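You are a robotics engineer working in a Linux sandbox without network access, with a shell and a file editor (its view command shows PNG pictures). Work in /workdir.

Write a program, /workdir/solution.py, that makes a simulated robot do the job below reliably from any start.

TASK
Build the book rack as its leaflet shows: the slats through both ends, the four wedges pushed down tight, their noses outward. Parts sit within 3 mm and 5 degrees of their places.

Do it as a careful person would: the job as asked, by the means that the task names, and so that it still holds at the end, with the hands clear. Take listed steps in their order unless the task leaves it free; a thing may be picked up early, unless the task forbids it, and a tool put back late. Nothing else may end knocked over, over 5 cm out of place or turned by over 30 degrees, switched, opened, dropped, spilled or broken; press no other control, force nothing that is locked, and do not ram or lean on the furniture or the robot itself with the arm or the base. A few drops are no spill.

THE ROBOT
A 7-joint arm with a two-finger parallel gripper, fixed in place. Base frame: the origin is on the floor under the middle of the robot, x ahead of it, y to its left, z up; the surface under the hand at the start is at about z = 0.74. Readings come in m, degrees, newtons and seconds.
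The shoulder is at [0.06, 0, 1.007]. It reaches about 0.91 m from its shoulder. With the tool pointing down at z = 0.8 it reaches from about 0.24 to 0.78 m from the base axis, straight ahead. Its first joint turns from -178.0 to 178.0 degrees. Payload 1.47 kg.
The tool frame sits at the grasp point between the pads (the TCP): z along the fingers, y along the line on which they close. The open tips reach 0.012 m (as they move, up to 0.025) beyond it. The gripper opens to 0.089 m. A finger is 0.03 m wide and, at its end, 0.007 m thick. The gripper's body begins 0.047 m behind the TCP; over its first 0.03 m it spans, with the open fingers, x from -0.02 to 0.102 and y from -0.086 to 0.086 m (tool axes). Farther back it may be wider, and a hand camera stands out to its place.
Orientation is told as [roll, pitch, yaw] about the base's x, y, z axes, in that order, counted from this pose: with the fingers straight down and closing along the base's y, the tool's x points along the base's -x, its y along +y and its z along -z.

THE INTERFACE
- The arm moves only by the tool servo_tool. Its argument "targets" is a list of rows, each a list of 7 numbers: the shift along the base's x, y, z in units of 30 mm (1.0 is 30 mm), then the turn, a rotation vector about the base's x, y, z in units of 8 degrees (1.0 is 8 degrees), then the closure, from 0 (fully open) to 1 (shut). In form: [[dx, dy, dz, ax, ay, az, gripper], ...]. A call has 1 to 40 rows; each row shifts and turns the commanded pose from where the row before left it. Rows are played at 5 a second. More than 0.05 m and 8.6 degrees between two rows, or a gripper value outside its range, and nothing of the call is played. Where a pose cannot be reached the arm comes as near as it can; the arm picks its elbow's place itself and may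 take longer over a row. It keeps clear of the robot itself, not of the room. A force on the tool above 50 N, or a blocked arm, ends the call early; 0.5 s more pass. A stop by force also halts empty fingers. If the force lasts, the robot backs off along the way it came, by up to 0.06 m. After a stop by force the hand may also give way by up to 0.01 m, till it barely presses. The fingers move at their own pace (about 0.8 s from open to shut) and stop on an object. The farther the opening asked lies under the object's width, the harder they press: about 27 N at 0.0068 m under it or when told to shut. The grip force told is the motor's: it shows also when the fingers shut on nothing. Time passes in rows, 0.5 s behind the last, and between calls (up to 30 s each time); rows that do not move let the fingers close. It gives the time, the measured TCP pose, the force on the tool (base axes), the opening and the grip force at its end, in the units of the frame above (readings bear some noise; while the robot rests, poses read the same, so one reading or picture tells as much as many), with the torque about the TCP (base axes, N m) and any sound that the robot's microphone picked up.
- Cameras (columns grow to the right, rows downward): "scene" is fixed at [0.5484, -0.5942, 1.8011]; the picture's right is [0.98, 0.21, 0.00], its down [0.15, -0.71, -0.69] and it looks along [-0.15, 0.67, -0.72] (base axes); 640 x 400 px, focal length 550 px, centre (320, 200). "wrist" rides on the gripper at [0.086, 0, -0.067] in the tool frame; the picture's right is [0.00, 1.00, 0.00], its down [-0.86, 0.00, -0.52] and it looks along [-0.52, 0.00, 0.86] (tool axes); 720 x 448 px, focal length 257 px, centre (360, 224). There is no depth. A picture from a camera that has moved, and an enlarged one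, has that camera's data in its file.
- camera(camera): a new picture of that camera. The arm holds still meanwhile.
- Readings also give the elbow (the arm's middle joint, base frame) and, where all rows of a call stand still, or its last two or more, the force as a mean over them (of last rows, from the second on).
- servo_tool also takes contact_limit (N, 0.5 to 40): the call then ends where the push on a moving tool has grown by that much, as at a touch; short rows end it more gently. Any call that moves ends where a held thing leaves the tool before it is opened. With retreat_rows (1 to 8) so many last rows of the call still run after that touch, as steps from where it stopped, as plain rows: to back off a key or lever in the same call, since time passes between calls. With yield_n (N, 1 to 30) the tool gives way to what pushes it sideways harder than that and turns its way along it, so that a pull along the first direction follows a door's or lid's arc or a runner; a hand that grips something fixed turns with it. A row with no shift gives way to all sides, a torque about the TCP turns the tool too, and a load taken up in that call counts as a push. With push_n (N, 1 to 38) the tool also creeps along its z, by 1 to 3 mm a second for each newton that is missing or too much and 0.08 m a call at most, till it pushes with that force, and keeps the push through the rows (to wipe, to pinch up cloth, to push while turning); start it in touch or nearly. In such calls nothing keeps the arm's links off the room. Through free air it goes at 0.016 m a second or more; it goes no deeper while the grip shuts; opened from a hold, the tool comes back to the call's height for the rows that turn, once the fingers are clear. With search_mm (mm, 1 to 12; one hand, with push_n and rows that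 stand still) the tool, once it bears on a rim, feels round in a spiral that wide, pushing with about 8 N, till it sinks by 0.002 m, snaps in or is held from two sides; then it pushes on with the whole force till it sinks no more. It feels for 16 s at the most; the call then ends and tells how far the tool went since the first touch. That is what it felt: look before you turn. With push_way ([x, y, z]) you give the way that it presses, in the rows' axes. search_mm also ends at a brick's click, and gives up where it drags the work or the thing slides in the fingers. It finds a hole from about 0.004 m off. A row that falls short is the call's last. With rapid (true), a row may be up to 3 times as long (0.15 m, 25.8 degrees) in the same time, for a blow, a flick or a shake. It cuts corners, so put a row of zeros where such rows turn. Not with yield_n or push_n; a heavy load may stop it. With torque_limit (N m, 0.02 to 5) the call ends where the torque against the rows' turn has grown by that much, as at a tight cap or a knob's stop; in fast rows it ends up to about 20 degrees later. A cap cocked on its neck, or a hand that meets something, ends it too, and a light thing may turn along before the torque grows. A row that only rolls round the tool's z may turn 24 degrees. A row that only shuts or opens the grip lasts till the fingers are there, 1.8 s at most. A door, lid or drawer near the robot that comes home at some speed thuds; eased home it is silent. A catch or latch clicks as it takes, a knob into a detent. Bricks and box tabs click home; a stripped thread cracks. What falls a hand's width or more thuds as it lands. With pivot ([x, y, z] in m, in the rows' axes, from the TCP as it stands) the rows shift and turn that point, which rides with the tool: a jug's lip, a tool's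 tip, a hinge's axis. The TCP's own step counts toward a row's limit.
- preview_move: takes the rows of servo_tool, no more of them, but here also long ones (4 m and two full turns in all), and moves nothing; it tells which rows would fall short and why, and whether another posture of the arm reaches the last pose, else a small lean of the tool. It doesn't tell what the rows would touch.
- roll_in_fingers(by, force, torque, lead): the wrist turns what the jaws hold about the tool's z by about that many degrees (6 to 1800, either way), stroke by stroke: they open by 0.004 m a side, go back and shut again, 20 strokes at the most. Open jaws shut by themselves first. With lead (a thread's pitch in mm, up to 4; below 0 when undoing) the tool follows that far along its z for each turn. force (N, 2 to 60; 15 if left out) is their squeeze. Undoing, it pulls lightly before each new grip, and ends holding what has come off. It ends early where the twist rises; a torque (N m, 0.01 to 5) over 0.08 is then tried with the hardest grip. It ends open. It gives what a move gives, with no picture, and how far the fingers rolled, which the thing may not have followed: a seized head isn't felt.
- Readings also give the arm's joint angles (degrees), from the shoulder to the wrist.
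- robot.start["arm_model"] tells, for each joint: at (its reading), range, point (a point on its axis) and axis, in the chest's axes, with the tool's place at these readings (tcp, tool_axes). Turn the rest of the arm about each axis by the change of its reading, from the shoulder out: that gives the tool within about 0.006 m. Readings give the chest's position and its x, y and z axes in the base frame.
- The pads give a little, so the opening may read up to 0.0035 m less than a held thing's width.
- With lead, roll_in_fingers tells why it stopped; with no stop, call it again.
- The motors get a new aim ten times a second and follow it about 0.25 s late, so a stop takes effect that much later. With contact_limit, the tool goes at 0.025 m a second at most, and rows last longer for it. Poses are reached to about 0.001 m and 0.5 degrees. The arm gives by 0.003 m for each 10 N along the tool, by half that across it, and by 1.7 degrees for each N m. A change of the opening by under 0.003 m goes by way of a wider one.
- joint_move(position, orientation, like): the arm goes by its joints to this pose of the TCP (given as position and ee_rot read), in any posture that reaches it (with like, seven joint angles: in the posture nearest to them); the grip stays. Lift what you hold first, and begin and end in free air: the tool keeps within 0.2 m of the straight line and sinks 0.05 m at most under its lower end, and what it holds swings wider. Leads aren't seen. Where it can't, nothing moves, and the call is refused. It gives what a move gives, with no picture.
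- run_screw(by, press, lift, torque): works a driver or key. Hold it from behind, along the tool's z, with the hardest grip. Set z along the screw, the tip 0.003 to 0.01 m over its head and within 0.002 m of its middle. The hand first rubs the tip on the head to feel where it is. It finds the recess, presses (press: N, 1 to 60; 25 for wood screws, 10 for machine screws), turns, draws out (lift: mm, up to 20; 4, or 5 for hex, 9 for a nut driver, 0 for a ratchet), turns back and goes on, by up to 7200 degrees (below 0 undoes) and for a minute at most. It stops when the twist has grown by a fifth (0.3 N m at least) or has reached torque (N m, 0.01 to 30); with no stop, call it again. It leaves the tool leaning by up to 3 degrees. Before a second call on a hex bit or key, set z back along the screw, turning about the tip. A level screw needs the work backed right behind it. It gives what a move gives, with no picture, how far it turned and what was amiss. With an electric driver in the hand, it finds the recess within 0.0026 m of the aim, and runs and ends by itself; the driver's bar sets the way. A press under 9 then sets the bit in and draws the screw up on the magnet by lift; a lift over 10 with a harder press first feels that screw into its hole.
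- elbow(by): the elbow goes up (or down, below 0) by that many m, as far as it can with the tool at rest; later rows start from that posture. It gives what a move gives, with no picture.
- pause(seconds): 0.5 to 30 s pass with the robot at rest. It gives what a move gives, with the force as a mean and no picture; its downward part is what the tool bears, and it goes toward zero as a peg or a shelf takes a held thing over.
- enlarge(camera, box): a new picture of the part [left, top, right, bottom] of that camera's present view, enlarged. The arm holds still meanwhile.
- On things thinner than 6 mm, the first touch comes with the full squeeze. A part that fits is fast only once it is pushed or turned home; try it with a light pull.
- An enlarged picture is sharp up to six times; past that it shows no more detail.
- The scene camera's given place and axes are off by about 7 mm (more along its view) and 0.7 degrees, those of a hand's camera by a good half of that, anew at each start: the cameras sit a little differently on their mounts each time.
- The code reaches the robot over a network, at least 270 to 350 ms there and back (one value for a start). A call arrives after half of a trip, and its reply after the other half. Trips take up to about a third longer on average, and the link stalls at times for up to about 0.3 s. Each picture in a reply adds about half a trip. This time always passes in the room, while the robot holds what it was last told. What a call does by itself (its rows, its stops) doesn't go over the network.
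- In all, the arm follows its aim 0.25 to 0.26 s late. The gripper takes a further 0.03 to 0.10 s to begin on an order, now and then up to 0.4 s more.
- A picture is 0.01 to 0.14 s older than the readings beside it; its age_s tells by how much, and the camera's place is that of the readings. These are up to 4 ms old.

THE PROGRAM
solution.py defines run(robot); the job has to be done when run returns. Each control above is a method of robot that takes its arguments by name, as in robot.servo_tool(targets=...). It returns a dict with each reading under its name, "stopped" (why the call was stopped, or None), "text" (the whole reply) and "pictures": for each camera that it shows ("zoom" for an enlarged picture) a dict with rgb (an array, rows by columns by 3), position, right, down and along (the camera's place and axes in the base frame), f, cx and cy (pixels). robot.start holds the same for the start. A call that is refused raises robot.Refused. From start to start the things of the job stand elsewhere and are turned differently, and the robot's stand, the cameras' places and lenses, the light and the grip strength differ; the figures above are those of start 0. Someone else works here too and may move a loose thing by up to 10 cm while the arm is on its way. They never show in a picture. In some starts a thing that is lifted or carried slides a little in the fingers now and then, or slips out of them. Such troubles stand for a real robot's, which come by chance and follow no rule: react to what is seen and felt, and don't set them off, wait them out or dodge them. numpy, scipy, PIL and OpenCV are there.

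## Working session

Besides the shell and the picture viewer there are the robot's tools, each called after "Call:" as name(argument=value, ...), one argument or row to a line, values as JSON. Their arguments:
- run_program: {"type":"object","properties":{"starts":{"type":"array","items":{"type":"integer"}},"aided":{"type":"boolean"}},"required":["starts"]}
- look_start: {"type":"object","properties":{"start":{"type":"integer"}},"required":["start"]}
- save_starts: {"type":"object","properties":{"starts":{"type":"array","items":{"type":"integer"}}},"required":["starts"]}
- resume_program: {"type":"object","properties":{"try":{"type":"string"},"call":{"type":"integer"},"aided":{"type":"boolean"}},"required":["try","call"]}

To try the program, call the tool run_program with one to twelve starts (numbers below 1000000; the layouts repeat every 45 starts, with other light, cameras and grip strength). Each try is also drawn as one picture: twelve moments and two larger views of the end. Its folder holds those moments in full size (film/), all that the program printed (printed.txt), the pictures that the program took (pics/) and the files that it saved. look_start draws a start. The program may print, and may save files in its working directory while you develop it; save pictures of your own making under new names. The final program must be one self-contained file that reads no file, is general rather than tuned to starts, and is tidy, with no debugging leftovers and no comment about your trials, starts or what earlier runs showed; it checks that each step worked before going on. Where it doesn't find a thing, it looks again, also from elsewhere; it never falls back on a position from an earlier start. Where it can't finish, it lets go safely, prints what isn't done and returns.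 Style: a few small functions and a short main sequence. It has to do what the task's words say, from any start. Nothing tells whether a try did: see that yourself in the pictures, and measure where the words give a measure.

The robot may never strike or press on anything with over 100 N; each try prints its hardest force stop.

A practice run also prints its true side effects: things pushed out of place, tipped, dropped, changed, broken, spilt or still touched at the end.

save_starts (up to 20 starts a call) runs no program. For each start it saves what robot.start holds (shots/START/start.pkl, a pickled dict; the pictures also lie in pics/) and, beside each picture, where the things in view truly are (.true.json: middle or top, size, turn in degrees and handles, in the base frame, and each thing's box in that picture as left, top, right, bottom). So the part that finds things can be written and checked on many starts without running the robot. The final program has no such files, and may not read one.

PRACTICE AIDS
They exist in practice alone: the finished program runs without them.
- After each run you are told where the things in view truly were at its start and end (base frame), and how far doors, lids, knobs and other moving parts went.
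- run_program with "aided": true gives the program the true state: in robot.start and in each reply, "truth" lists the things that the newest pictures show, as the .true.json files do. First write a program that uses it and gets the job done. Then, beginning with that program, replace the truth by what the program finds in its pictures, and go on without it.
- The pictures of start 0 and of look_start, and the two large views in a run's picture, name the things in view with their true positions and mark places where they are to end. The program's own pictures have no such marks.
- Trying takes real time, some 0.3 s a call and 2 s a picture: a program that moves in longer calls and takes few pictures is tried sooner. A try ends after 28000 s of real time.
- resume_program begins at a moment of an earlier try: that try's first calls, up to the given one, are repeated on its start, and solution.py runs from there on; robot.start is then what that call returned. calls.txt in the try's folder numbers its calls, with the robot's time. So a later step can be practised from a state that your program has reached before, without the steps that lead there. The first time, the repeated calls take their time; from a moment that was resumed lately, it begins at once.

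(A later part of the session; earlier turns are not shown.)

```bash
cd /workdir/dev; cat p3_arm.py p4_survey.py p5_plan.py
```

```text
# ---------------------------------------------------------------- the arm

DOWN = pose(pitch=180)
SHOULDER_AT = np.array([0.06, 0.0, 1.007])
FULL_OPENING = 0.089


class Trouble(Exception):
    """A step went wrong; looking again may mend it."""


class Slip(Trouble):
    """The load has left the fingers."""


def tool_pose(xyz, yaw, pitch=0, roll=0):
    """The fingers point down; yaw is the heading along which the wrist camera looks."""
    return pose(xyz, roll, pitch, yaw) @ DOWN


def bearing(points):
    return np.degrees(np.arctan2(points[..., 1] - SHOULDER_AT[1], points[..., 0] - SHOULDER_AT[0]))


def radius(points):
    return norm((points - SHOULDER_AT)[..., :2], axis=-1)


def wrist_of(tool):
    return tool[..., :3, 3] - 0.2468 * tool[..., :3, 2]


def wrist_turn(tool):
    """About what the last joint reads at that pose."""
    return wrap(bearing(wrist_of(tool)) - 180 - yaw_of(tool @ DOWN))


def reach_left(tool):
    """How much farther out the arm could hold that pose."""
    arm, axis = wrist_of(tool) - SHOULDER_AT, tool[..., :3, 2]
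    return 0.6488 - np.hypot((arm * axis).sum(-1), norm(np.cross(arm, axis), axis=-1) - 0.076)


def drawn_in(tool):
    """That pose, or the first one on the way to the robot that is within reach."""
    for _ in range(3):
        tool = pose(min(reach_left(tool) - 0.005, 0) * unit((tool[:3, 3] - SHOULDER_AT) * (1, 1, 0))) @ tool
    return tool


def coordinates(tool):
    """Place, yaw, pitch and roll of a tool pose, with the yaw wound as the wrist can reach it."""
    roll, pitch, _ = Rotation.from_matrix((tool @ DOWN)[:3, :3]).as_euler("xyz", degrees=True)
    return np.r_[tool[:3, 3], bearing(wrist_of(tool)) - 180 - wrist_turn(tool), pitch, roll]


def difference(goal, frame):
    """The shift, and the turn about the base's axes, that bring a frame to a goal."""
    return np.r_[goal[:3, 3] - frame[:3, 3], untwist(goal @ inv(frame))[3:]]


def moved(frame, six):
    result = twist(six) @ frame
    result[:3, 3] = frame[:3, 3] + six[:3]
    return result


class Arm:
    def __init__(self, robot):
        self.robot, self.reading, self.closure = robot, robot.start, 0.0
        self.aim = self.tool
        self.mount = inv(self.tool) @ camera_pose(robot.start["pictures"]["wrist"])
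        self.lens = Lens()

    @property
    def tool(self):
        return pose(self.reading["position"], *self.reading["ee_rot"]) @ DOWN

    def play(self, frames, **limits):
        """Pass through the frames; tells whether one of the limits ended that early."""
        rows = [[*map(float, difference(b, a) / ([0.03] * 3 + [8] * 3)), self.closure]
                for a, b in zip([self.aim] + frames, frames)]
        for first in range(0, len(rows), 40):
            self.reading = self.robot.servo_tool(targets=rows[first:first + 40], **limits)
            stopped = self.reading["stopped"] or ("out of reach" if "out of reach" in self.reading["text"] else "")
            if stopped:
                self.aim = self.tool
                if limits and "as much as was asked" in stopped:
                    return True
                raise Slip("it slipped out of the fingers") if "left the tool" in stopped else Trouble(stopped)
        self.aim = self.tool if "push_n" in limits else frames[-1]
        return False

    def follow(self, path, speed=0.2, rest=0, **limits):
        """Go along a path of coordinates, easing in and out, then stand still for some rows."""
        steps = np.diff(path, axis=0)
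        rows = np.cumsum(np.r_[0, np.maximum(5 * norm(steps[:, :3], axis=1) / speed, norm(steps[:, 3:], axis=1) / 8.3)])
        count = int(1.57 * rows[-1]) + 1
        times = rows[-1] * np.r_[(1 - np.cos(np.pi * np.arange(1, count + 1) / count)) / 2, np.ones(rest)]
        path = np.transpose([np.interp(times, rows, column) for column in np.transpose(path)])
        return self.play([drawn_in(tool_pose(c[:3], *c[3:])) for c in path], **limits)

    def move(self, goal, speed=0.2, rest=0, **limits):
        return self.follow([coordinates(self.aim), coordinates(goal)], speed, rest, **limits)

    def rise(self, by, speed=0.1, **limits):
        return self.move(shift(z=by) @ self.aim, speed, **limits)

    def swing(self, goal):
        """Go there through free air and arrive with the elbow up."""
        like = [bearing(wrist_of(goal)), 0, 0, 100, 0, 80, wrist_turn(goal)]
        turn = Rotation.from_matrix((goal @ DOWN)[:3, :3]).as_euler("xyz", degrees=True)
        try:
            self.reading = self.robot.joint_move(position=goal[:3, 3].tolist(), orientation=turn.tolist(),
                                                 like=list(map(float, like)))
            self.aim = self.tool
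        except self.robot.Refused:
            self.move(goal)

    def settle(self, goal, tolerance=(1, 1, 1), tip=(0, 0, 0)):
        """Take out what friction in the joints leaves between a point that rides on the tool and its goal.

        The tolerance is in mm along the tool's axes.
        """
        for attempt in range(9):
            error, miss = difference(goal, self.tool), place(goal, tip) - place(self.tool, tip)
            if norm(error[3:]) > 0.6 and attempt < 2:
                self.play([moved(self.aim, error * np.repeat([0.6, 1], 3))])
            elif (np.abs(miss @ goal[:3, :3]) > np.array(tolerance) * MM).any():
                self.play([pose(0.6 * miss) @ self.aim])
            else:
                return

    def go(self, goal, *precision):
        self.move(goal, 0.06)
        self.settle(goal, *precision)

    def set_opening(self, opening):
        self.closure = float(np.clip(1 - opening / FULL_OPENING, 0, 1))
        self.play([self.aim] * 2)

    def view(self, picture):
        tool = camera_pose(picture) @ inv(self.mount)
        return View(picture, self.lens, tool, [(hand_solid(self.reading["width"], camera=False), tool)])

    def wide_view(self):
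        return self.view(self.robot.camera(camera="wrist")["pictures"]["wrist"])

    def close_view(self, points):
        """An enlarged picture of the part of the wrist camera's view that holds those points."""
        wide = self.robot.start["pictures"]["wrist"]
        size = np.array(wide["rgb"].shape[1::-1])
        local = place(inv(self.tool @ self.mount @ self.lens.error), points)
        pixels = np.clip(wide["f"] * local[:, :2] / local[:, 2:].clip(0.01) + size / 2, 0, size)
        half = size / 2 * np.clip((np.ptp(pixels, axis=0) / size).max() * 1.1, 1 / 6, 1)
        middle = np.clip((pixels.min(0) + pixels.max(0)) / 2, half, size - half)
        box = [int(round(edge)) for edge in np.r_[middle - half, middle + half]]
        return self.view(self.robot.enlarge(camera="wrist", box=box)["pictures"]["zoom"])

    def facing(self, target, distance, yaw, down, pitch=0):
        """The tool pose that has the camera so far from the target, looking so many degrees down at it."""
        tool = tool_pose(np.zeros(3), yaw, pitch)
        eye = target - distance * pose(pitch=down, yaw=yaw)[:3, 0]
        return tool_pose(eye - (tool @ self.mount)[:3, 3], yaw, pitch)


# ---------------------------------------------------------------- the survey

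CELL, PROBES = 0.004, 120
PLAN = np.stack(np.meshgrid(*[np.arange(-0.3, 0.95, CELL)] * 2, [0.0], indexing="ij"), -1)[:, :, 0]


def cells(points):
    index = np.rint((points[..., :2] - PLAN[0, 0, :2]) / CELL).astype(int).clip(0, len(PLAN) - 1)
    return index[..., 0], index[..., 1]


def stamped(plan, spots, offsets, layers=0):
    """By spot and offset, what a plan (or a stack of plans) holds at each offset from each spot."""
    stride = len(PLAN)
    steps = np.rint(offsets[:, :2] / CELL).astype(int) @ (stride, 1) + layers * stride ** 2
    return plan.take(np.ravel_multi_index(cells(spots), PLAN.shape[:2])[:, None] + steps, mode="clip")


def grown(plan, by):
    size = 2 * round(by / CELL) + 1
    return cv2.dilate(np.float32(plan), cv2.getStructuringElement(cv2.MORPH_ELLIPSE, (size, size)))


def distance_to(mask):
    return np.minimum(CELL * cv2.distanceTransform(np.uint8(~mask), cv2.DIST_L2, 5), 1)


def spanned(indices):
    """The convex part of the plan that those cells span."""
    hull = cv2.convexHull(np.int32(indices)[:, ::-1].copy())
    return cv2.fillConvexPoly(np.zeros(PLAN.shape[:2], np.uint8), hull, 1) > 0


def relief(things):
    """How high above the table those (shape, pose) pairs stand in each cell."""
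    height = np.zeros(PLAN.shape[:2])
    for shape, frame in things:
        points = place(frame, shape.cloud)
        np.maximum.at(height, cells(points), points[:, 2] + MM - TABLE)
    return height


def some(points, count):
    """A choice of those points that favours the outlying ones."""
    weights = ((points - points.mean(0))[:, :2] ** 2).sum(1)
    weights += 0.3 * weights.mean()
    return np.random.default_rng(0).choice(points, count, p=weights / weights.sum())


class Survey:
    """Views of the table from several places, and the things found in them so far."""

    def __init__(self, views):
        self.views, self.things = views, []
        self.colours = [log_colour(cv2.GaussianBlur(view.rgb, (3, 3), 0)) for view in views]
        like, seen = self.plans(GREEN, [TABLE])
        green = cv2.morphologyEx(np.uint8((like * seen).max(0)[0] > 0.35), cv2.MORPH_OPEN, np.ones((3, 3)))
        _, patches, stats, _ = cv2.connectedComponentsWithStats(green)
        self.bare = (green > 0) & (stats[patches, cv2.CC_STAT_AREA] > 0.08 ** 2 / CELL ** 2)
        inner = np.argwhere(distance_to(~self.bare) > 0.02)
        if not len(inner):
            raise Trouble("the table is not to be seen")
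        self.table = grown(spanned(inner), 0.02) > 0
        self.air = spanned(np.r_[inner, np.c_[cells(np.array([(-0.3, 0), (0, -0.3), (0.9, -0.3)]))]]) & ~self.table
        self.known = self.bare | self.air

    def add(self, shape, frame):
        self.things.append((shape, frame))
        self.known |= grown(relief(self.things[-1:]), 0.016) > 0
        return frame

    def remove(self, frame):
        self.things = [thing for thing in self.things if thing[1] is not frame]

    def plans(self, colours, heights):
        """By view, height and cell: how like those colours it looks, and whether it is seen at all."""
        plans = []
        for view, colour in zip(self.views, self.colours):
            image = np.dstack([view.likeness(colour, colours), 1 - view.mask(view.blockers + self.things)])
            plans.append([view.sample(np.float32(image), PLAN + (0, 0, z)) for z in heights])
        return np.moveaxis(plans, -1, 0)

    def likeness(self, shape, frame):
        """From 0 to 1: how far a shape at that pose has its colour in the views that show it."""
        points = place(frame, shape.cloud[shape.gap(shape.cloud) < -0.004])
        return np.median([view.sample(np.float32(view.likeness(colour, shape.colours)), points[None]).mean()
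                          for view, colour in zip(self.views, self.colours) if view.shows(points).all()] or [0])

    def guesses(self, shape, rests, turn=180):
        """Poses, the best first, in which a shape has its colour inside it and not beside it."""
        shell = shape.grid(0.004, 0.012)
        shell = shell[np.abs(shape.gap(shell) - 0.008) < 0.004]
        probes = []
        for rest in rests:
            inside, outside = place(rest, some(shape.cloud, PROBES)), place(rest, shell)
            beside = np.abs(outside[:, 2] - inside[:, 2].mean()) < np.abs(inside[:, 2] - inside[:, 2].mean()).max()
            probes.append(np.r_[inside, some(outside[beside], PROBES)])
        heights = np.arange(np.min(probes, (0, 1))[2] + 0.004, np.max(probes, (0, 1))[2] + 0.004, 0.008)
        like, seen = self.plans(shape.colours, heights)
        shown = seen.sum(0) > 1.5
        volume = np.exp((np.log(like + 0.05) * seen).sum(0) / (seen.sum(0) + 1e-3)) * shown
        spots = PLAN[::2, ::2][(self.table & (grown(volume.max(0), 0.02) > 0.3))[::2, ::2]]
        rows = []
        for rest, points in zip(rests, probes):
            layers = np.abs(points[:, 2:] - heights).argmin(1)
            for yaw in range(0, turn, 6):
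                total, count = (stamped(plan, spots, place(pose(yaw=yaw), points), layers).reshape(-1, 2, PROBES).sum(2)
                                for plan in (volume, shown))
                scores = total / (count + 0.15 * PROBES) @ (1, -0.7)
                rows += [(scores[k], spots[k], yaw, rest) for k in np.argsort(-scores)[:50]]
        rows.sort(key=lambda row: -row[0])
        for _ in range(6):
            if rows:
                _, spot, yaw, rest = rows[0]
                yield pose(spot, yaw=yaw) @ rest
                rows = [row for row in rows if norm(row[1] - spot) > 0.02 or abs(wrap(360 / turn * (row[2] - yaw))) > 40]

    def find(self, shape, rests, spread, hints=(), turn=180):
        """The pose of one more thing of that shape, which is at one of the hints or lies in one of the rests."""
        hints = [hint for hint in hints if all(norm((hint - frame)[:3, 3]) > 0.02 for _, frame in self.things)]
        guesses = itertools.chain(hints, self.guesses(shape, [shift(z=TABLE) @ rest for rest in rests], turn))
        fit = best_fit(Fit(shape, guess, self.views, spread, blockers=self.things) for guess in guesses)
        if fit is None:
            raise Trouble(f"{shape.name} is not to be seen")
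        return self.add(shape, fit.pose)

    def heights(self, without=()):
        """How high it is in each cell without the things at those poses. What is unknown rises steeply."""
        rest = [thing for thing in self.things if not any(thing[1] is frame for frame in without)]
        return np.maximum(relief(rest), np.minimum(3 * distance_to(self.known), 0.27))


# ---------------------------------------------------------------- where things go

def patch(x, y):
    """A lattice of points over a rectangle."""
    xs, ys = (np.linspace(low, high, int((high - low) / 0.025) + 2) for low, high in (x, y))
    return np.array([(u, v, 0) for u in xs for v in ys])


# In the rack's frame, which is the first end's with x along the slats:
FLOOR = patch((-0.05, 0.284), (-0.066, 0.066))      # what the parts stand on
PATH = patch((-0.05, 0.322), (-0.066, 0.066))       # what the parts pass over
ROOM = patch((-0.165, 0.35), (-0.105, 0.105))       # what the hand passes over
STATIONS = [(x, y, heading) for x, heading in ((-0.035, 0), (0.09, 180), (0.213, 180)) for y in (-MORTISE_Y, MORTISE_Y)]
ZONE = {END: ROOM, SLAT: PATH, WEDGE: FLOOR}
SPARE = 0.006


def crowding(gap, wanted):
    """What a gap costs: nothing when it is as wide as wanted, and much when it is too narrow."""
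    return np.clip(1 - gap / wanted, 0, 1) ** 2 + 1000 * np.clip(SPARE - gap, 0, None) / SPARE


def strain(tool):
    """What it costs to hold the tool so: nothing while that is well within the arm's reach and the wrist's range."""
    slack = 176 - np.abs(wrist_turn(tool)) - 100 * (1 + tool[..., 2, 2])
    return crowding(reach_left(tool) - 0.005, 0.015) + crowding(slack * MM, 0.03) + crowding(radius(wrist_of(tool)) - 0.25, 0.05)


def cheapest(allowed, cost):
    """Of the poses on the allowed cells, turned anyhow, the one that costs least; and that cost."""
    coarse, options = PLAN[::2, ::2][allowed[::2, ::2]], []
    costs = np.array([cost(coarse, pose(yaw=yaw)) for yaw in range(0, 360, 6)])
    for turn in np.argsort(costs.min(1))[:8]:
        spots = PLAN[allowed & (norm(PLAN - coarse[costs[turn].argmin()], axis=-1) < 0.02)]
        for yaw in 6 * turn + np.arange(-3, 3):
            fine = cost(spots, pose(yaw=yaw))
            options.append((pose(spots[fine.argmin()] + (0, 0, TABLE), yaw=yaw), fine.min()))
    return min(options, key=lambda option: option[1])


def gap_to(shape, frame):
    return distance_to(relief([(shape, frame)]) > 0)


def in_the_way(shape, frame, rack):
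    return gap_to(shape, frame)[cells(place(rack, ZONE[shape]))].min() < SPARE


def choose_site(survey, ends, slats):
    """Where to stand the first end, so that there is room to build and little has to be put aside."""
    fixed = survey.heights(ends + slats)
    needs = [(distance_to(fixed > 0), FLOOR, 0.03), (distance_to(fixed > 0.013), PATH, 0.02),
             (distance_to(fixed > 0.08), ROOM, 0.03), (distance_to(~survey.table), FLOOR, 0.07)]
    to_ends, to_slats = ([gap_to(shape, frame) for frame in frames] for shape, frames in ((END, ends), (SLAT, slats)))

    def cost(spots, turn):
        def gap(plan, zone):
            return stamped(plan, spots, place(turn, zone)).min(1)

        total = sum(crowding(gap(plan, zone), wanted) for plan, zone, wanted in needs)
        total += np.min([2 * crowding(gap(plan, ROOM), 0.03).clip(max=1) for plan in to_ends], axis=0)
        for plan, slat in zip(to_slats, slats):
            total += 2 * crowding(gap(plan, PATH), 0.03).clip(max=1)
            total += np.clip((0.16 - norm((spots - slat[:3, 3])[:, :2], axis=1)) / 0.05, 0, 1)
        for x, y, heading in STATIONS:
            points = spots + place(turn, (x, y, 0))
            slack = np.abs(wrap(yaw_of(turn) + heading - bearing(points)))
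            total += crowding((slack - 6) * MM, 0.03) + crowding(0.71 - radius(points), 0.07)
        return total + crowding(0.742 - radius(spots + place(turn, (0.288, 0, 0))), 0.05)

    site, cost = cheapest(survey.table & (radius(PLAN) < 0.72), cost)
    if cost > 100:
        raise Trouble("there is no room to build")
    return site


def choose_parking(survey, shape, frame, rest, tool, site):
    """A level place off the site where a part, lying in that rest, can be picked up again with the tool so."""
    heights = survey.heights([frame])
    taken = (grown(heights, CELL) - heights > 0.003) | (heights > 0.014) | ~survey.table
    level = distance_to(taken | (grown(spanned(np.c_[cells(place(site, ZONE[shape]))]), 0.008) > 0))
    corners, hand = place(rest, shape.corners), place(rest @ tool, hand_solid(0.06).outline(0.03))
    footprint, around = patch(*np.transpose([corners.min(0), corners.max(0)])[:2]), grown(heights, 0.02)

    def cost(spots, turn):
        tools = np.tile(shift(z=TABLE) @ turn @ rest @ tool, (len(spots), 1, 1))
        tools[:, :3, 3] += spots
        room = (hand[:, 2] + heights[cells(spots)][:, None] - stamped(around, spots, place(turn, hand))).min(1)
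        return (crowding(stamped(level, spots, place(turn, footprint)).min(1), 0.025) + 1000 * (room < -0.002)
                + 2 * strain(tools) + norm((spots - frame[:3, 3])[:, :2], axis=1))

    spot, cost = cheapest(survey.table & (np.abs(radius(PLAN) - 0.55) < 0.17), cost)
    if cost > 100:
        raise Trouble(f"there is no room to put {shape.name} down")
    return shift(z=heights[cells(spot[:3, 3])]) @ spot @ rest


def clearance(heights, points):
    """How far the lowest of some points is above what stands under it."""
    return (points[..., 2] - TABLE - heights[cells(points)]).min(-1)


def route(start, goal, body, heights, hazard):
    """The way from above one tool pose to another on which a body clears the heights, yet stays low."""
    a, b = coordinates(start), coordinates(goal)
    share = np.linspace(0, 1, 41)[:, None]
    bulge, ways = share * (1 - share), []
    for haste in (-1, 0, 1):
        line = a + (share + haste * bulge * np.repeat([0, 1], 3)) * (b - a)
        turned = np.array([place(tool_pose(np.zeros(3), *c[3:]), body) for c in line])
        for bend in itertools.product([0, -0.04, 0.04, -0.09, 0.09, -0.16, 0.16], repeat=2):
            path = line + 4 * bulge * np.r_[bend, 0, 0, 0, 0]
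            path[:, 2] -= clearance(heights, turned + path[:, None, :3]).clip(max=0)
            steps = np.diff(path, axis=0)
            run = np.cumsum(np.r_[0, norm(steps[:, :2], axis=1) + 2 * MM * norm(steps[:, 3:], axis=1)])
            path[:, 2] = (path[:, 2] - np.abs(run - run[:, None])).max(1)
            spots = path[:, :3]
            awkward = (np.clip(np.abs(radius(spots) - 0.49) - 0.2, 0, None) + hazard[cells(spots)]
                       + 0.01 * np.clip(np.abs(bearing(spots) - 180 - path[:, 3]) - 168, 0, None))
            ways.append((spots[:, 2].mean() + 0.3 * spots[:, 2].max() + 0.1 * run[-1] + 10 * awkward.mean(), path))
    return min(ways, key=lambda way: way[0])[1]
```

```bash
cd /workdir/dev; cat p6_hand.py; cat hooks.py
```

```text
# ---------------------------------------------------------------- picking, carrying, putting down

class Grip:
    """A way to hold a part, with the variants from which the handiest is taken.

    base, in the part's frame, lies between the fingertips, with its x away from the camera.
    The fingers come down from the hover height at the given opening, and go to the closed one.
    """

    def __init__(self, base, width, opening, hover, closed=0.0, turns=(0,), offsets=(0,), pitches=(0,), rolls=(0,)):
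        self.base, self.width, self.opening, self.hover, self.closed = base, width, opening, hover, closed
        self.offset = offsets[0]
        self.variants = list(itertools.product(turns, offsets, pitches, rolls))

    def tool(self, offset=0.0, pitch=0, roll=0):
        lift = 0.0155 * abs(np.sin(np.radians(pitch)))
        return self.base @ tool_pose((offset, 0, lift), 0, pitch, roll) @ shift(z=-fingertip(self.width))


NOSE_GRIP = 0.023       # from a wedge's back to the middle of the fingers, whose knuckles have to pass the end
END_GRIP = Grip(pose((0, 0, 0.058), yaw=90), 0.018, 0.05, 0.075, turns=(0, 180), pitches=(0, -8, 8), rolls=(0, -4, 4))
SLAT_GRIP, STARTED_SLAT_GRIP = (
    Grip(shift(z=-0.0045), 0.042, 0.054, 0.1, 0.0403, turns, (0.015, 0, -0.015, 0.03, -0.03), (0, -5, 5, -10, 10), (0, -4, 4))
    for turns in ((0, 180), (0,)))
WEDGE_GRIP = Grip(pose((NOSE_GRIP, 0, -0.0268), yaw=180), 0.012, 0.04, 0.06, rolls=(0, -3, 3, -6, 6, -9, 9))


def fallen_grip(wedge, pitch, yaw=0):
    """A grip on the head of a wedge that lies, with the hand leaning so far towards the head."""
    width = 0.0247 if abs(wedge[2, 1]) > 0.7 else 0.012
    ground = place(wedge, WEDGE.corners[WEDGE.corners[:, 2] > -0.02])[:, 2].min()
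    base = pose((*place(wedge, (0.012, 0, -0.009))[:2], ground + MM), yaw=yaw_of(wedge @ pose(pitch=-90)))
    return Grip(inv(wedge) @ base @ pose((-0.011, 0, 0), yaw=yaw), width, width + 0.016, 0.06, pitches=[pitch])


class Hand:
    """The arm among the things of the latest survey, with the part that it holds."""

    def __init__(self, robot):
        self.arm, self.survey = Arm(robot), None
        self.load = self.grip = None
        self.held = None        # the load's pose in the tool frame
        self.origin = None      # where the load may be put back; None once it is engaged in the rack

    @property
    def carried(self):
        return self.arm.tool @ self.held

    def others(self, frame):
        """The things that may hide the one at that pose."""
        things = [thing for thing in self.survey.things if thing[1] is not frame]
        return things + [(self.load, self.carried)] if self.load else things

    def sight(self, shape, frame, spread, view=None, about=None):
        """Correct a thing's pose, in place, from a close view."""
        view = view or self.arm.close_view(place(frame, shape.cloud))
        fit = Fit(shape, frame.copy(), [view], spread, about, self.others(frame))
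        if fit.score < 0.38:
            raise Trouble(f"{shape.name} is not where it was")
        frame[:] = fit.pose

    def sight_load(self, view=None):
        """See how the load sits in the fingers."""
        view = view or self.arm.close_view(place(self.carried, self.load.corners))
        shape, pivot = HELD_WEDGE if self.load is WEDGE else self.load, view.tool @ shift(z=0.015)
        fit = best_fit((Fit(shape, view.tool @ self.held, [view], [slide, 0.4, 1.5 * slide, 0.4, slide, 0.4], pivot)
                        for slide in (1, 3, 8)), enough=0.5)
        if fit is None:
            raise Trouble(f"{self.load.name} is not in the fingers as it was")
        self.held = inv(view.tool) @ fit.pose

    def travel(self, goal, rest=2):
        """Go round or over everything to that tool pose, or to as near above it as is clear."""
        body, heights = hand_solid(self.arm.reading["width"]).outline(0.025), self.survey.heights()
        if self.load:
            body = np.r_[body, place(self.held, self.load.outline(0.012))]
            heights, hazard = grown(heights, 0.014) + 0.016, np.clip(0.07 - distance_to(~self.survey.table), 0, None)
        else:
            heights, hazard = grown(heights, 0.02).clip(END_TOP + 0.01) + 0.02, 0 * heights
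        path = route(self.arm.aim, goal, body, heights, hazard)
        if path[0, 2] > self.arm.aim[2, 3] + MM:
            self.arm.rise(path[0, 2] - self.arm.aim[2, 3])
        self.arm.follow(path, 0.16 if self.load else 0.22, rest)

    def inspect(self, target, distance, turn, down, pitch=0):
        """Bring the camera to look at a point; turn tells how far it is from facing the robot."""
        self.travel(drawn_in(self.arm.facing(target, distance, bearing(target) + 180 + turn, down, pitch)))

    def carry(self, frame):
        self.travel(frame @ inv(self.held))
        self.sight_load()

    def tightness(self, opening, without):
        """A function that tells what it costs to bring the hand, so far open, to a tool pose."""
        hand, heights = hand_solid(opening).outline(0.012), self.survey.heights(without)
        heights += 0.004 * (heights > min((frame[2, 3] for frame in without), default=2) - TABLE - 0.002)
        margins = [(grown(heights, by), weight) for by, weight in ((0, 200), (0.01, 3), (0.02, 1))]
        return lambda tool: strain(tool) + sum(weight * (clearance(plan, place(tool, hand)) < -0.002)
                                               for plan, weight in margins)

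    def choose_grip(self, frame, grip, goals):
        """The variant of a grip that best suits a part and one of its goals, after its cost."""
        cost, options = self.tightness(grip.opening, [frame]), []
        for turn, offset, pitch, roll in grip.variants:
            at_goal = min((strain(goal @ grip.tool(offset, pitch)) for goal in goals), default=0)
            options.append((cost(frame @ pose(yaw=turn) @ grip.tool(offset, pitch, roll)) + at_goal
                            + abs(offset - grip.offset) / 0.015 + 2 * (abs(offset) > 0.02)
                            + abs(pitch) / 6 + abs(roll) / 2, turn, offset, pitch, roll))
        return min(options)

    def drag(self, slat):
        """Draw a slat that leaves the fingers no room aside, pressing on it with the shut fingertips."""
        heights, options = self.survey.heights([slat]), []
        to_press, to_grip = (self.tightness(opening, [slat]) for opening in (0, SLAT_GRIP.opening))
        tool = min((way @ tool_pose((0, 0, SLAT_HALF + fingertip(0)), 0) for way in both_ways(slat)), key=to_press)
        for length, angle in itertools.product((0.02, 0.035, 0.05), range(0, 360, 30)):
            step = np.r_[arc((0, 0), length, [yaw_of(slat) + angle])[0], 0]
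            swept = place(slat, SLAT.cloud) + step * np.array([0.5, 1])[:, None, None]
            bumps = (clearance(heights, swept) < -0.003).any() or self.survey.table[cells(swept)].mean() < 0.9
            room = min(to_grip(pose(step) @ way @ SLAT_GRIP.tool()) for way in both_ways(slat))
            options.append((200 * bumps + room + to_press(pose(step) @ tool) + 30 * length, tuple(step)))
        cost, step = min(options)
        if cost + to_press(tool) > 100:
            raise Trouble("the hand cannot get at a slat")
        self.arm.set_opening(0)
        self.travel(shift(z=0.006) @ tool)
        self.arm.move(shift(z=0.006) @ tool, 0.1)
        self.arm.rise(-0.012, 0.02, contact_limit=3)
        self.arm.move(pose(step) @ self.arm.aim, 0.03, push_n=6)
        self.arm.rise(0.05)
        slat[:3, 3] += step

    def pick(self, shape, frame, grip, goals=()):
        arm = self.arm
        if grip is SLAT_GRIP and self.choose_grip(frame, grip, [])[0] > 100:
            self.drag(frame)
        cost, turn, offset, pitch, roll = self.choose_grip(frame, grip, goals)
        if cost > 100:
            raise Trouble(f"the hand cannot get at {shape.name}")
        frame[:] = frame @ pose(yaw=turn)
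        arm.set_opening(grip.opening)
        hover = shift(z=grip.hover) @ frame @ grip.tool(offset, pitch, roll)
        self.travel(hover, rest=0)
        arm.move(hover, rest=2)
        if grip is WEDGE_GRIP:
            self.sight(WEDGE_HEAD, frame, [2, 2, 0.5, 0.5, 0.3, 2.5])
        else:
            self.sight(shape, frame, [2, 2, 1.5, 1.5, 1.5, 2.5])
        tool = frame @ grip.tool(offset, pitch, roll)
        arm.move(shift(z=grip.hover - 0.03) @ tool, 0.1)
        if arm.move(tool, 0.05, contact_limit=6) and arm.tool[2, 3] > tool[2, 3] + 0.003:
            raise Trouble(f"the fingers met something on their way to {shape.name}")
        arm.settle(tool)
        arm.set_opening(max(grip.closed, grip.width - MM) if roll and shape is WEDGE else grip.closed)
        if abs(arm.reading["width"] - grip.width) > 0.004 or arm.reading["gripper_force"] < 2:
            raise Trouble(f"the fingers missed {shape.name}")
        self.survey.remove(frame)
        self.load, self.grip, self.held, self.origin = shape, grip, inv(grip.tool(offset, pitch)), frame
        if roll and shape is WEDGE:
            arm.rise(0.034, 0.04)
            arm.set_opening(grip.closed)

    def turn_for(self, goal):
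        """Count the load, which is alike both ways, as held the way that suits the wrist at the goal."""
        def cost(held):
            tool = goal @ inv(held)
            return strain(tool) + 0.002 * abs(coordinates(tool)[3] - coordinates(self.arm.aim)[3])

        self.held = min(both_ways(self.held), key=cost)

    def lower(self, frame):
        """Bring the load down until it bears, about at that pose."""
        self.arm.go(shift(z=0.005) @ frame @ inv(self.held))
        self.arm.rise(-0.009, 0.02, contact_limit=3)

    def release(self, rise):
        """Let go of the load and draw the fingers up; returns where it was left."""
        frame, self.load = self.survey.add(self.load, self.carried), None
        self.arm.set_opening(self.grip.width + 0.012)
        self.arm.rise(rise)
        return frame

    def put(self, goal):
        if self.load is not WEDGE:
            self.turn_for(goal)
        self.carry(goal)
        self.lower(goal)
        return self.release(self.grip.hover)

    def feed(self, over):
        """Lower the wedge into the hole under that pose, feeling along the rim if need be; tells whether it went in."""
        arm, tip = self.arm, place(self.held, WEDGE_TIP)

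        def off():
            return place(inv(over) @ arm.tool, tip) - WEDGE_TIP

        arm.settle(over @ inv(self.held), (0.8, 0.3, 1.2), tip)
        for reach in np.array([1.5, 1.5, 2.5, 2.5, 0]) * MM:
            arm.rise(-0.014 - off()[2], 0.02, contact_limit=3)
            _, aside, height = off()
            if height < -0.009:
                return True
            if reach:
                across = -(aside + np.copysign(reach, aside)) * over[:3, 1]
                arm.move(pose(across) @ arm.aim, 0.003, push_n=2, push_way=[0, 0, -1])
        arm.move(over @ inv(self.held), 0.04, rest=1)
        return False

    def stow(self, goal):
        """Stand the wedge in a hole of the holder."""
        over = goal @ shift(z=0.033)
        self.carry(over)
        self.arm.move(over @ inv(self.held), 0.06)
        for aside in np.array([(0, 0), (2, 0), (-2, 0), (0, 3), (0, -3)]) * MM:
            if self.feed(over @ shift(*aside)):
                self.arm.rise((goal - self.carried)[2, 3] + 0.01, 0.02, contact_limit=3)
                return self.release(0.04)
        raise Trouble("the wedge does not go into the holder")

    def let_go(self, trouble):
        """Put the load back, or else down where it is, and draw the open hand up."""
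        if self.load and self.origin is not None and not isinstance(trouble, Slip):
            try:
                (self.stow if self.grip is WEDGE_GRIP else self.put)(self.origin)
            except Trouble as further:
                with contextlib.suppress(Trouble):
                    if not isinstance(further, Slip):
                        self.arm.rise(TABLE - place(self.carried, self.load.corners)[:, 2].min(), contact_limit=3)
        self.load = None
        for step, size in ((self.arm.set_opening, min(self.arm.reading["width"] + 0.014, 0.06)), (self.arm.rise, 0.08)):
            with contextlib.suppress(Trouble):
                step(size)
"""dev only: logging wrappers around core"""
import sys,pickle,builtins,time,traceback,functools
sys.path.insert(0,'/workdir/dev')
import core,viz
from core import *
_f=open('log.txt','w')
def log(*a): builtins.print(*a,file=_f,flush=True)
def both(*a): log('PRINT',*a); builtins.print(*a)
core.print=both
SC=np.array([1e3,1e3,1e3,1,1,1])
def fmt(x,p=1): return np.array2string(np.asarray(x,float),precision=p,suppress_small=True,max_line_width=200,separator=' ').replace('  ',' ').replace('  ',' ')
def pf(f): return fmt(np.r_[f[:3,3]*1e3,Rotation.from_matrix(f[:3,:3]).as_euler('xyz',degrees=True)])
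class St: n=0; calls=0; job=None; depth=0; truth=None; pics=[]
class Proxy:
    def __init__(s,r): s.r=r; s.start=r.start; s.Refused=r.Refused
    def __getattr__(s,k):
        f=getattr(s.r,k)
        def g(**a):
            St.calls+=1
            try: r=f(**a)
            except s.Refused as e: log('REFUSED',k,str(e)[:300]); raise
            if r.get('truth'): St.truth=r['truth']
            if k in('servo_tool','joint_move'):
                lim={x[:4]:y for x,y in a.items() if x not in('targets','position','orientation','like','push_way')}
                snd=[l for l in r['text'].split('\n') if 'sound' in l or 'heard' in l or 'thud' in l]
                if (lim and lim.get('cont')!=6) or r['stopped'] or snd or (k=='joint_move' and St.calls<5) or norm(r['wrist_force'])>5 or 'out of reach' in r['text']:
                    log('   c%d t%.0f'%(St.calls,r['time_s']),k[:5],len(a.get('targets',[])),lim,'at',fmt(np.array(r['position'])*1e3),r['ee_rot'],'F',r['wrist_force'],r.get('mean force',''),'w',r['width'],(r['stopped'] or '').replace('the force on the tool changed by as much as was asked','TOUCH')[:90].split('; the comm')[0],*snd, r['joint angles'] if k=='joint_move' else '')
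            return r
        return g
_fi=Fit.__init__
def fi(f,shape,guess,views,spread,*a,**k):
    _fi(f,shape,guess,views,spread,*a,**k)
    if len(views)>2: St.sv.append('%s %.2f'%(shape.name.split()[-1],f.score)); return
    St.n+=1
    log('   fit',St.n,shape.name,'%.2f'%f.score,'off',fmt(untwist(inv(guess)@f.pose)*SC),'pose',pf(f.pose))
    if shape is HELD_WEDGE: v=views[0]; pickle.dump((cv2.imencode('.jpg',v.rgb,[1,95])[1],v.told,v.f,v.centre,v.tool,v.lens.error,v.lens.tint,guess),open('held%03d.pkl'%St.n,'wb'))
    if f.lines: cv2.imwrite('fit%03d.jpg'%St.n,viz.overlay(f,0,label=str(St.n)),[1,80])
    else: cv2.imwrite('fit%03d.jpg'%St.n,views[0].rgb[...,::-1])
Fit.__init__=fi; St.sv=[]
def trace(cls,name,after=None):
    f=getattr(cls,name)
    def g(s,*a,**k):
        St.job=s if cls is not Arm else St.job
        d=[x.name if isinstance(x,Shape) else pf(x) if getattr(x,'shape',0)==(4,4) else x for x in a if not isinstance(x,(list,View,Grip))]
        log(' '*St.depth+'>',name,*d,'c%d'%St.calls); St.depth+=1
        try: r=f(s,*a,**k)
        finally: St.depth-=1
        if after: after(s,r)
        return r
    setattr(cls,name,g)
def surveyed(j,r):
    log('   survey',*St.sv,'| t%.0f'%j.arm.reading['time_s']); St.sv=[]
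    log('   ends',*map(pf,j.ends),'slats',*map(pf,j.slats),'wedges',len(j.wedges))
_S=Survey.__init__
def si(s,views):
    St.pics.append((St.calls,[(v.rgb,v.told,v.f,v.centre,v.tool) for v in views],views[0].lens.error.copy()))
    if St.keep: pickle.dump(St.pics[-1],open('survey%d.pkl'%St.calls,'wb'))
    _S(s,views)
Survey.__init__=si; St.keep=True
def state(j):
    N=lambda k:(k[0] is SLAT,*k[1:])
    return dict(site=j.site,ends=j.ends,holes=j.holes,fitted={N(k):v for k,v in j.fitted.items()},error=j.arm.lens.error,closure=j.arm.closure,mount=j.arm.mount,tint=j.arm.lens.tint)
_la=Job.look_around
def la(j,*a):
    pickle.dump(state(j),open('state%d.pkl'%St.calls,'wb')); return _la(j,*a)
Job.look_around=la
trace(Job,'look_around',surveyed)
trace(Job,'calibrate',lambda j,r:log('   lens',fmt(untwist(j.arm.lens.error)*SC,2)))
trace(Job,'press',lambda j,r:None)
for n in 'stand_first_end fit_slat fit_wedge fit_second_end tighten let_go push_slat retrieve_wedge insert_wedge find_fallen_wedge stow feed drag'.split(): trace(Job,n)
trace(Hand,'pick',lambda j,r:log('   held: width',j.arm.reading['width'],'grip',j.arm.reading['gripper_force'],pf(j.held)))
trace(Hand,'carry'); trace(Hand,'put')
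_rt=core.route
def rt(start,goal,body,*a):
    p=_rt(start,goal,body,*a); log('   route z %.0f..%.0f..%.0f'%(p[0,2]*1e3,p[:,2].max()*1e3,p[-1,2]*1e3),'goal',fmt(coordinates(goal)*SC),'turn %.0f'%(p[-1,3]-p[0,3]),'bend %.0f'%(1e3*norm(p[20,:2]-(p[0,:2]+p[-1,:2])/2)));return p
core.route=rt
_bt=core.bare_tenon
def bt(v,s): r=_bt(v,s); log('   bare %.1f'%(r*1e3)); return r
core.bare_tenon=bt
def go(robot):
    try: core.run(Proxy(robot))
    except Exception: log(traceback.format_exc()); builtins.print('CRASH',traceback.format_exc()[-300:])

def resume(robot,run,call,step,start):
    """continue from the look_around that began after that call"""
    st=pickle.load(open(f'/workdir/runs/{run}/state{call}.pkl','rb'))
    s0=pickle.load(open(f'/workdir/shots/{start}/start.pkl','rb'))
    robot.start['pictures']=s0['pictures']; j=Job(Proxy(robot))
    j.site,j.ends,j.holes=st['site'],st['ends'],st['holes']; j.fitted={(SLAT if k[0] else WEDGE,*k[1:]):v for k,v in st['fitted'].items()}
    j.arm.lens.error,j.arm.closure,j.arm.mount,j.arm.lens.tint=st['error'],st['closure'],st['mount'],st['tint']
    j.arm.lens.calibrated=True
    return j
```

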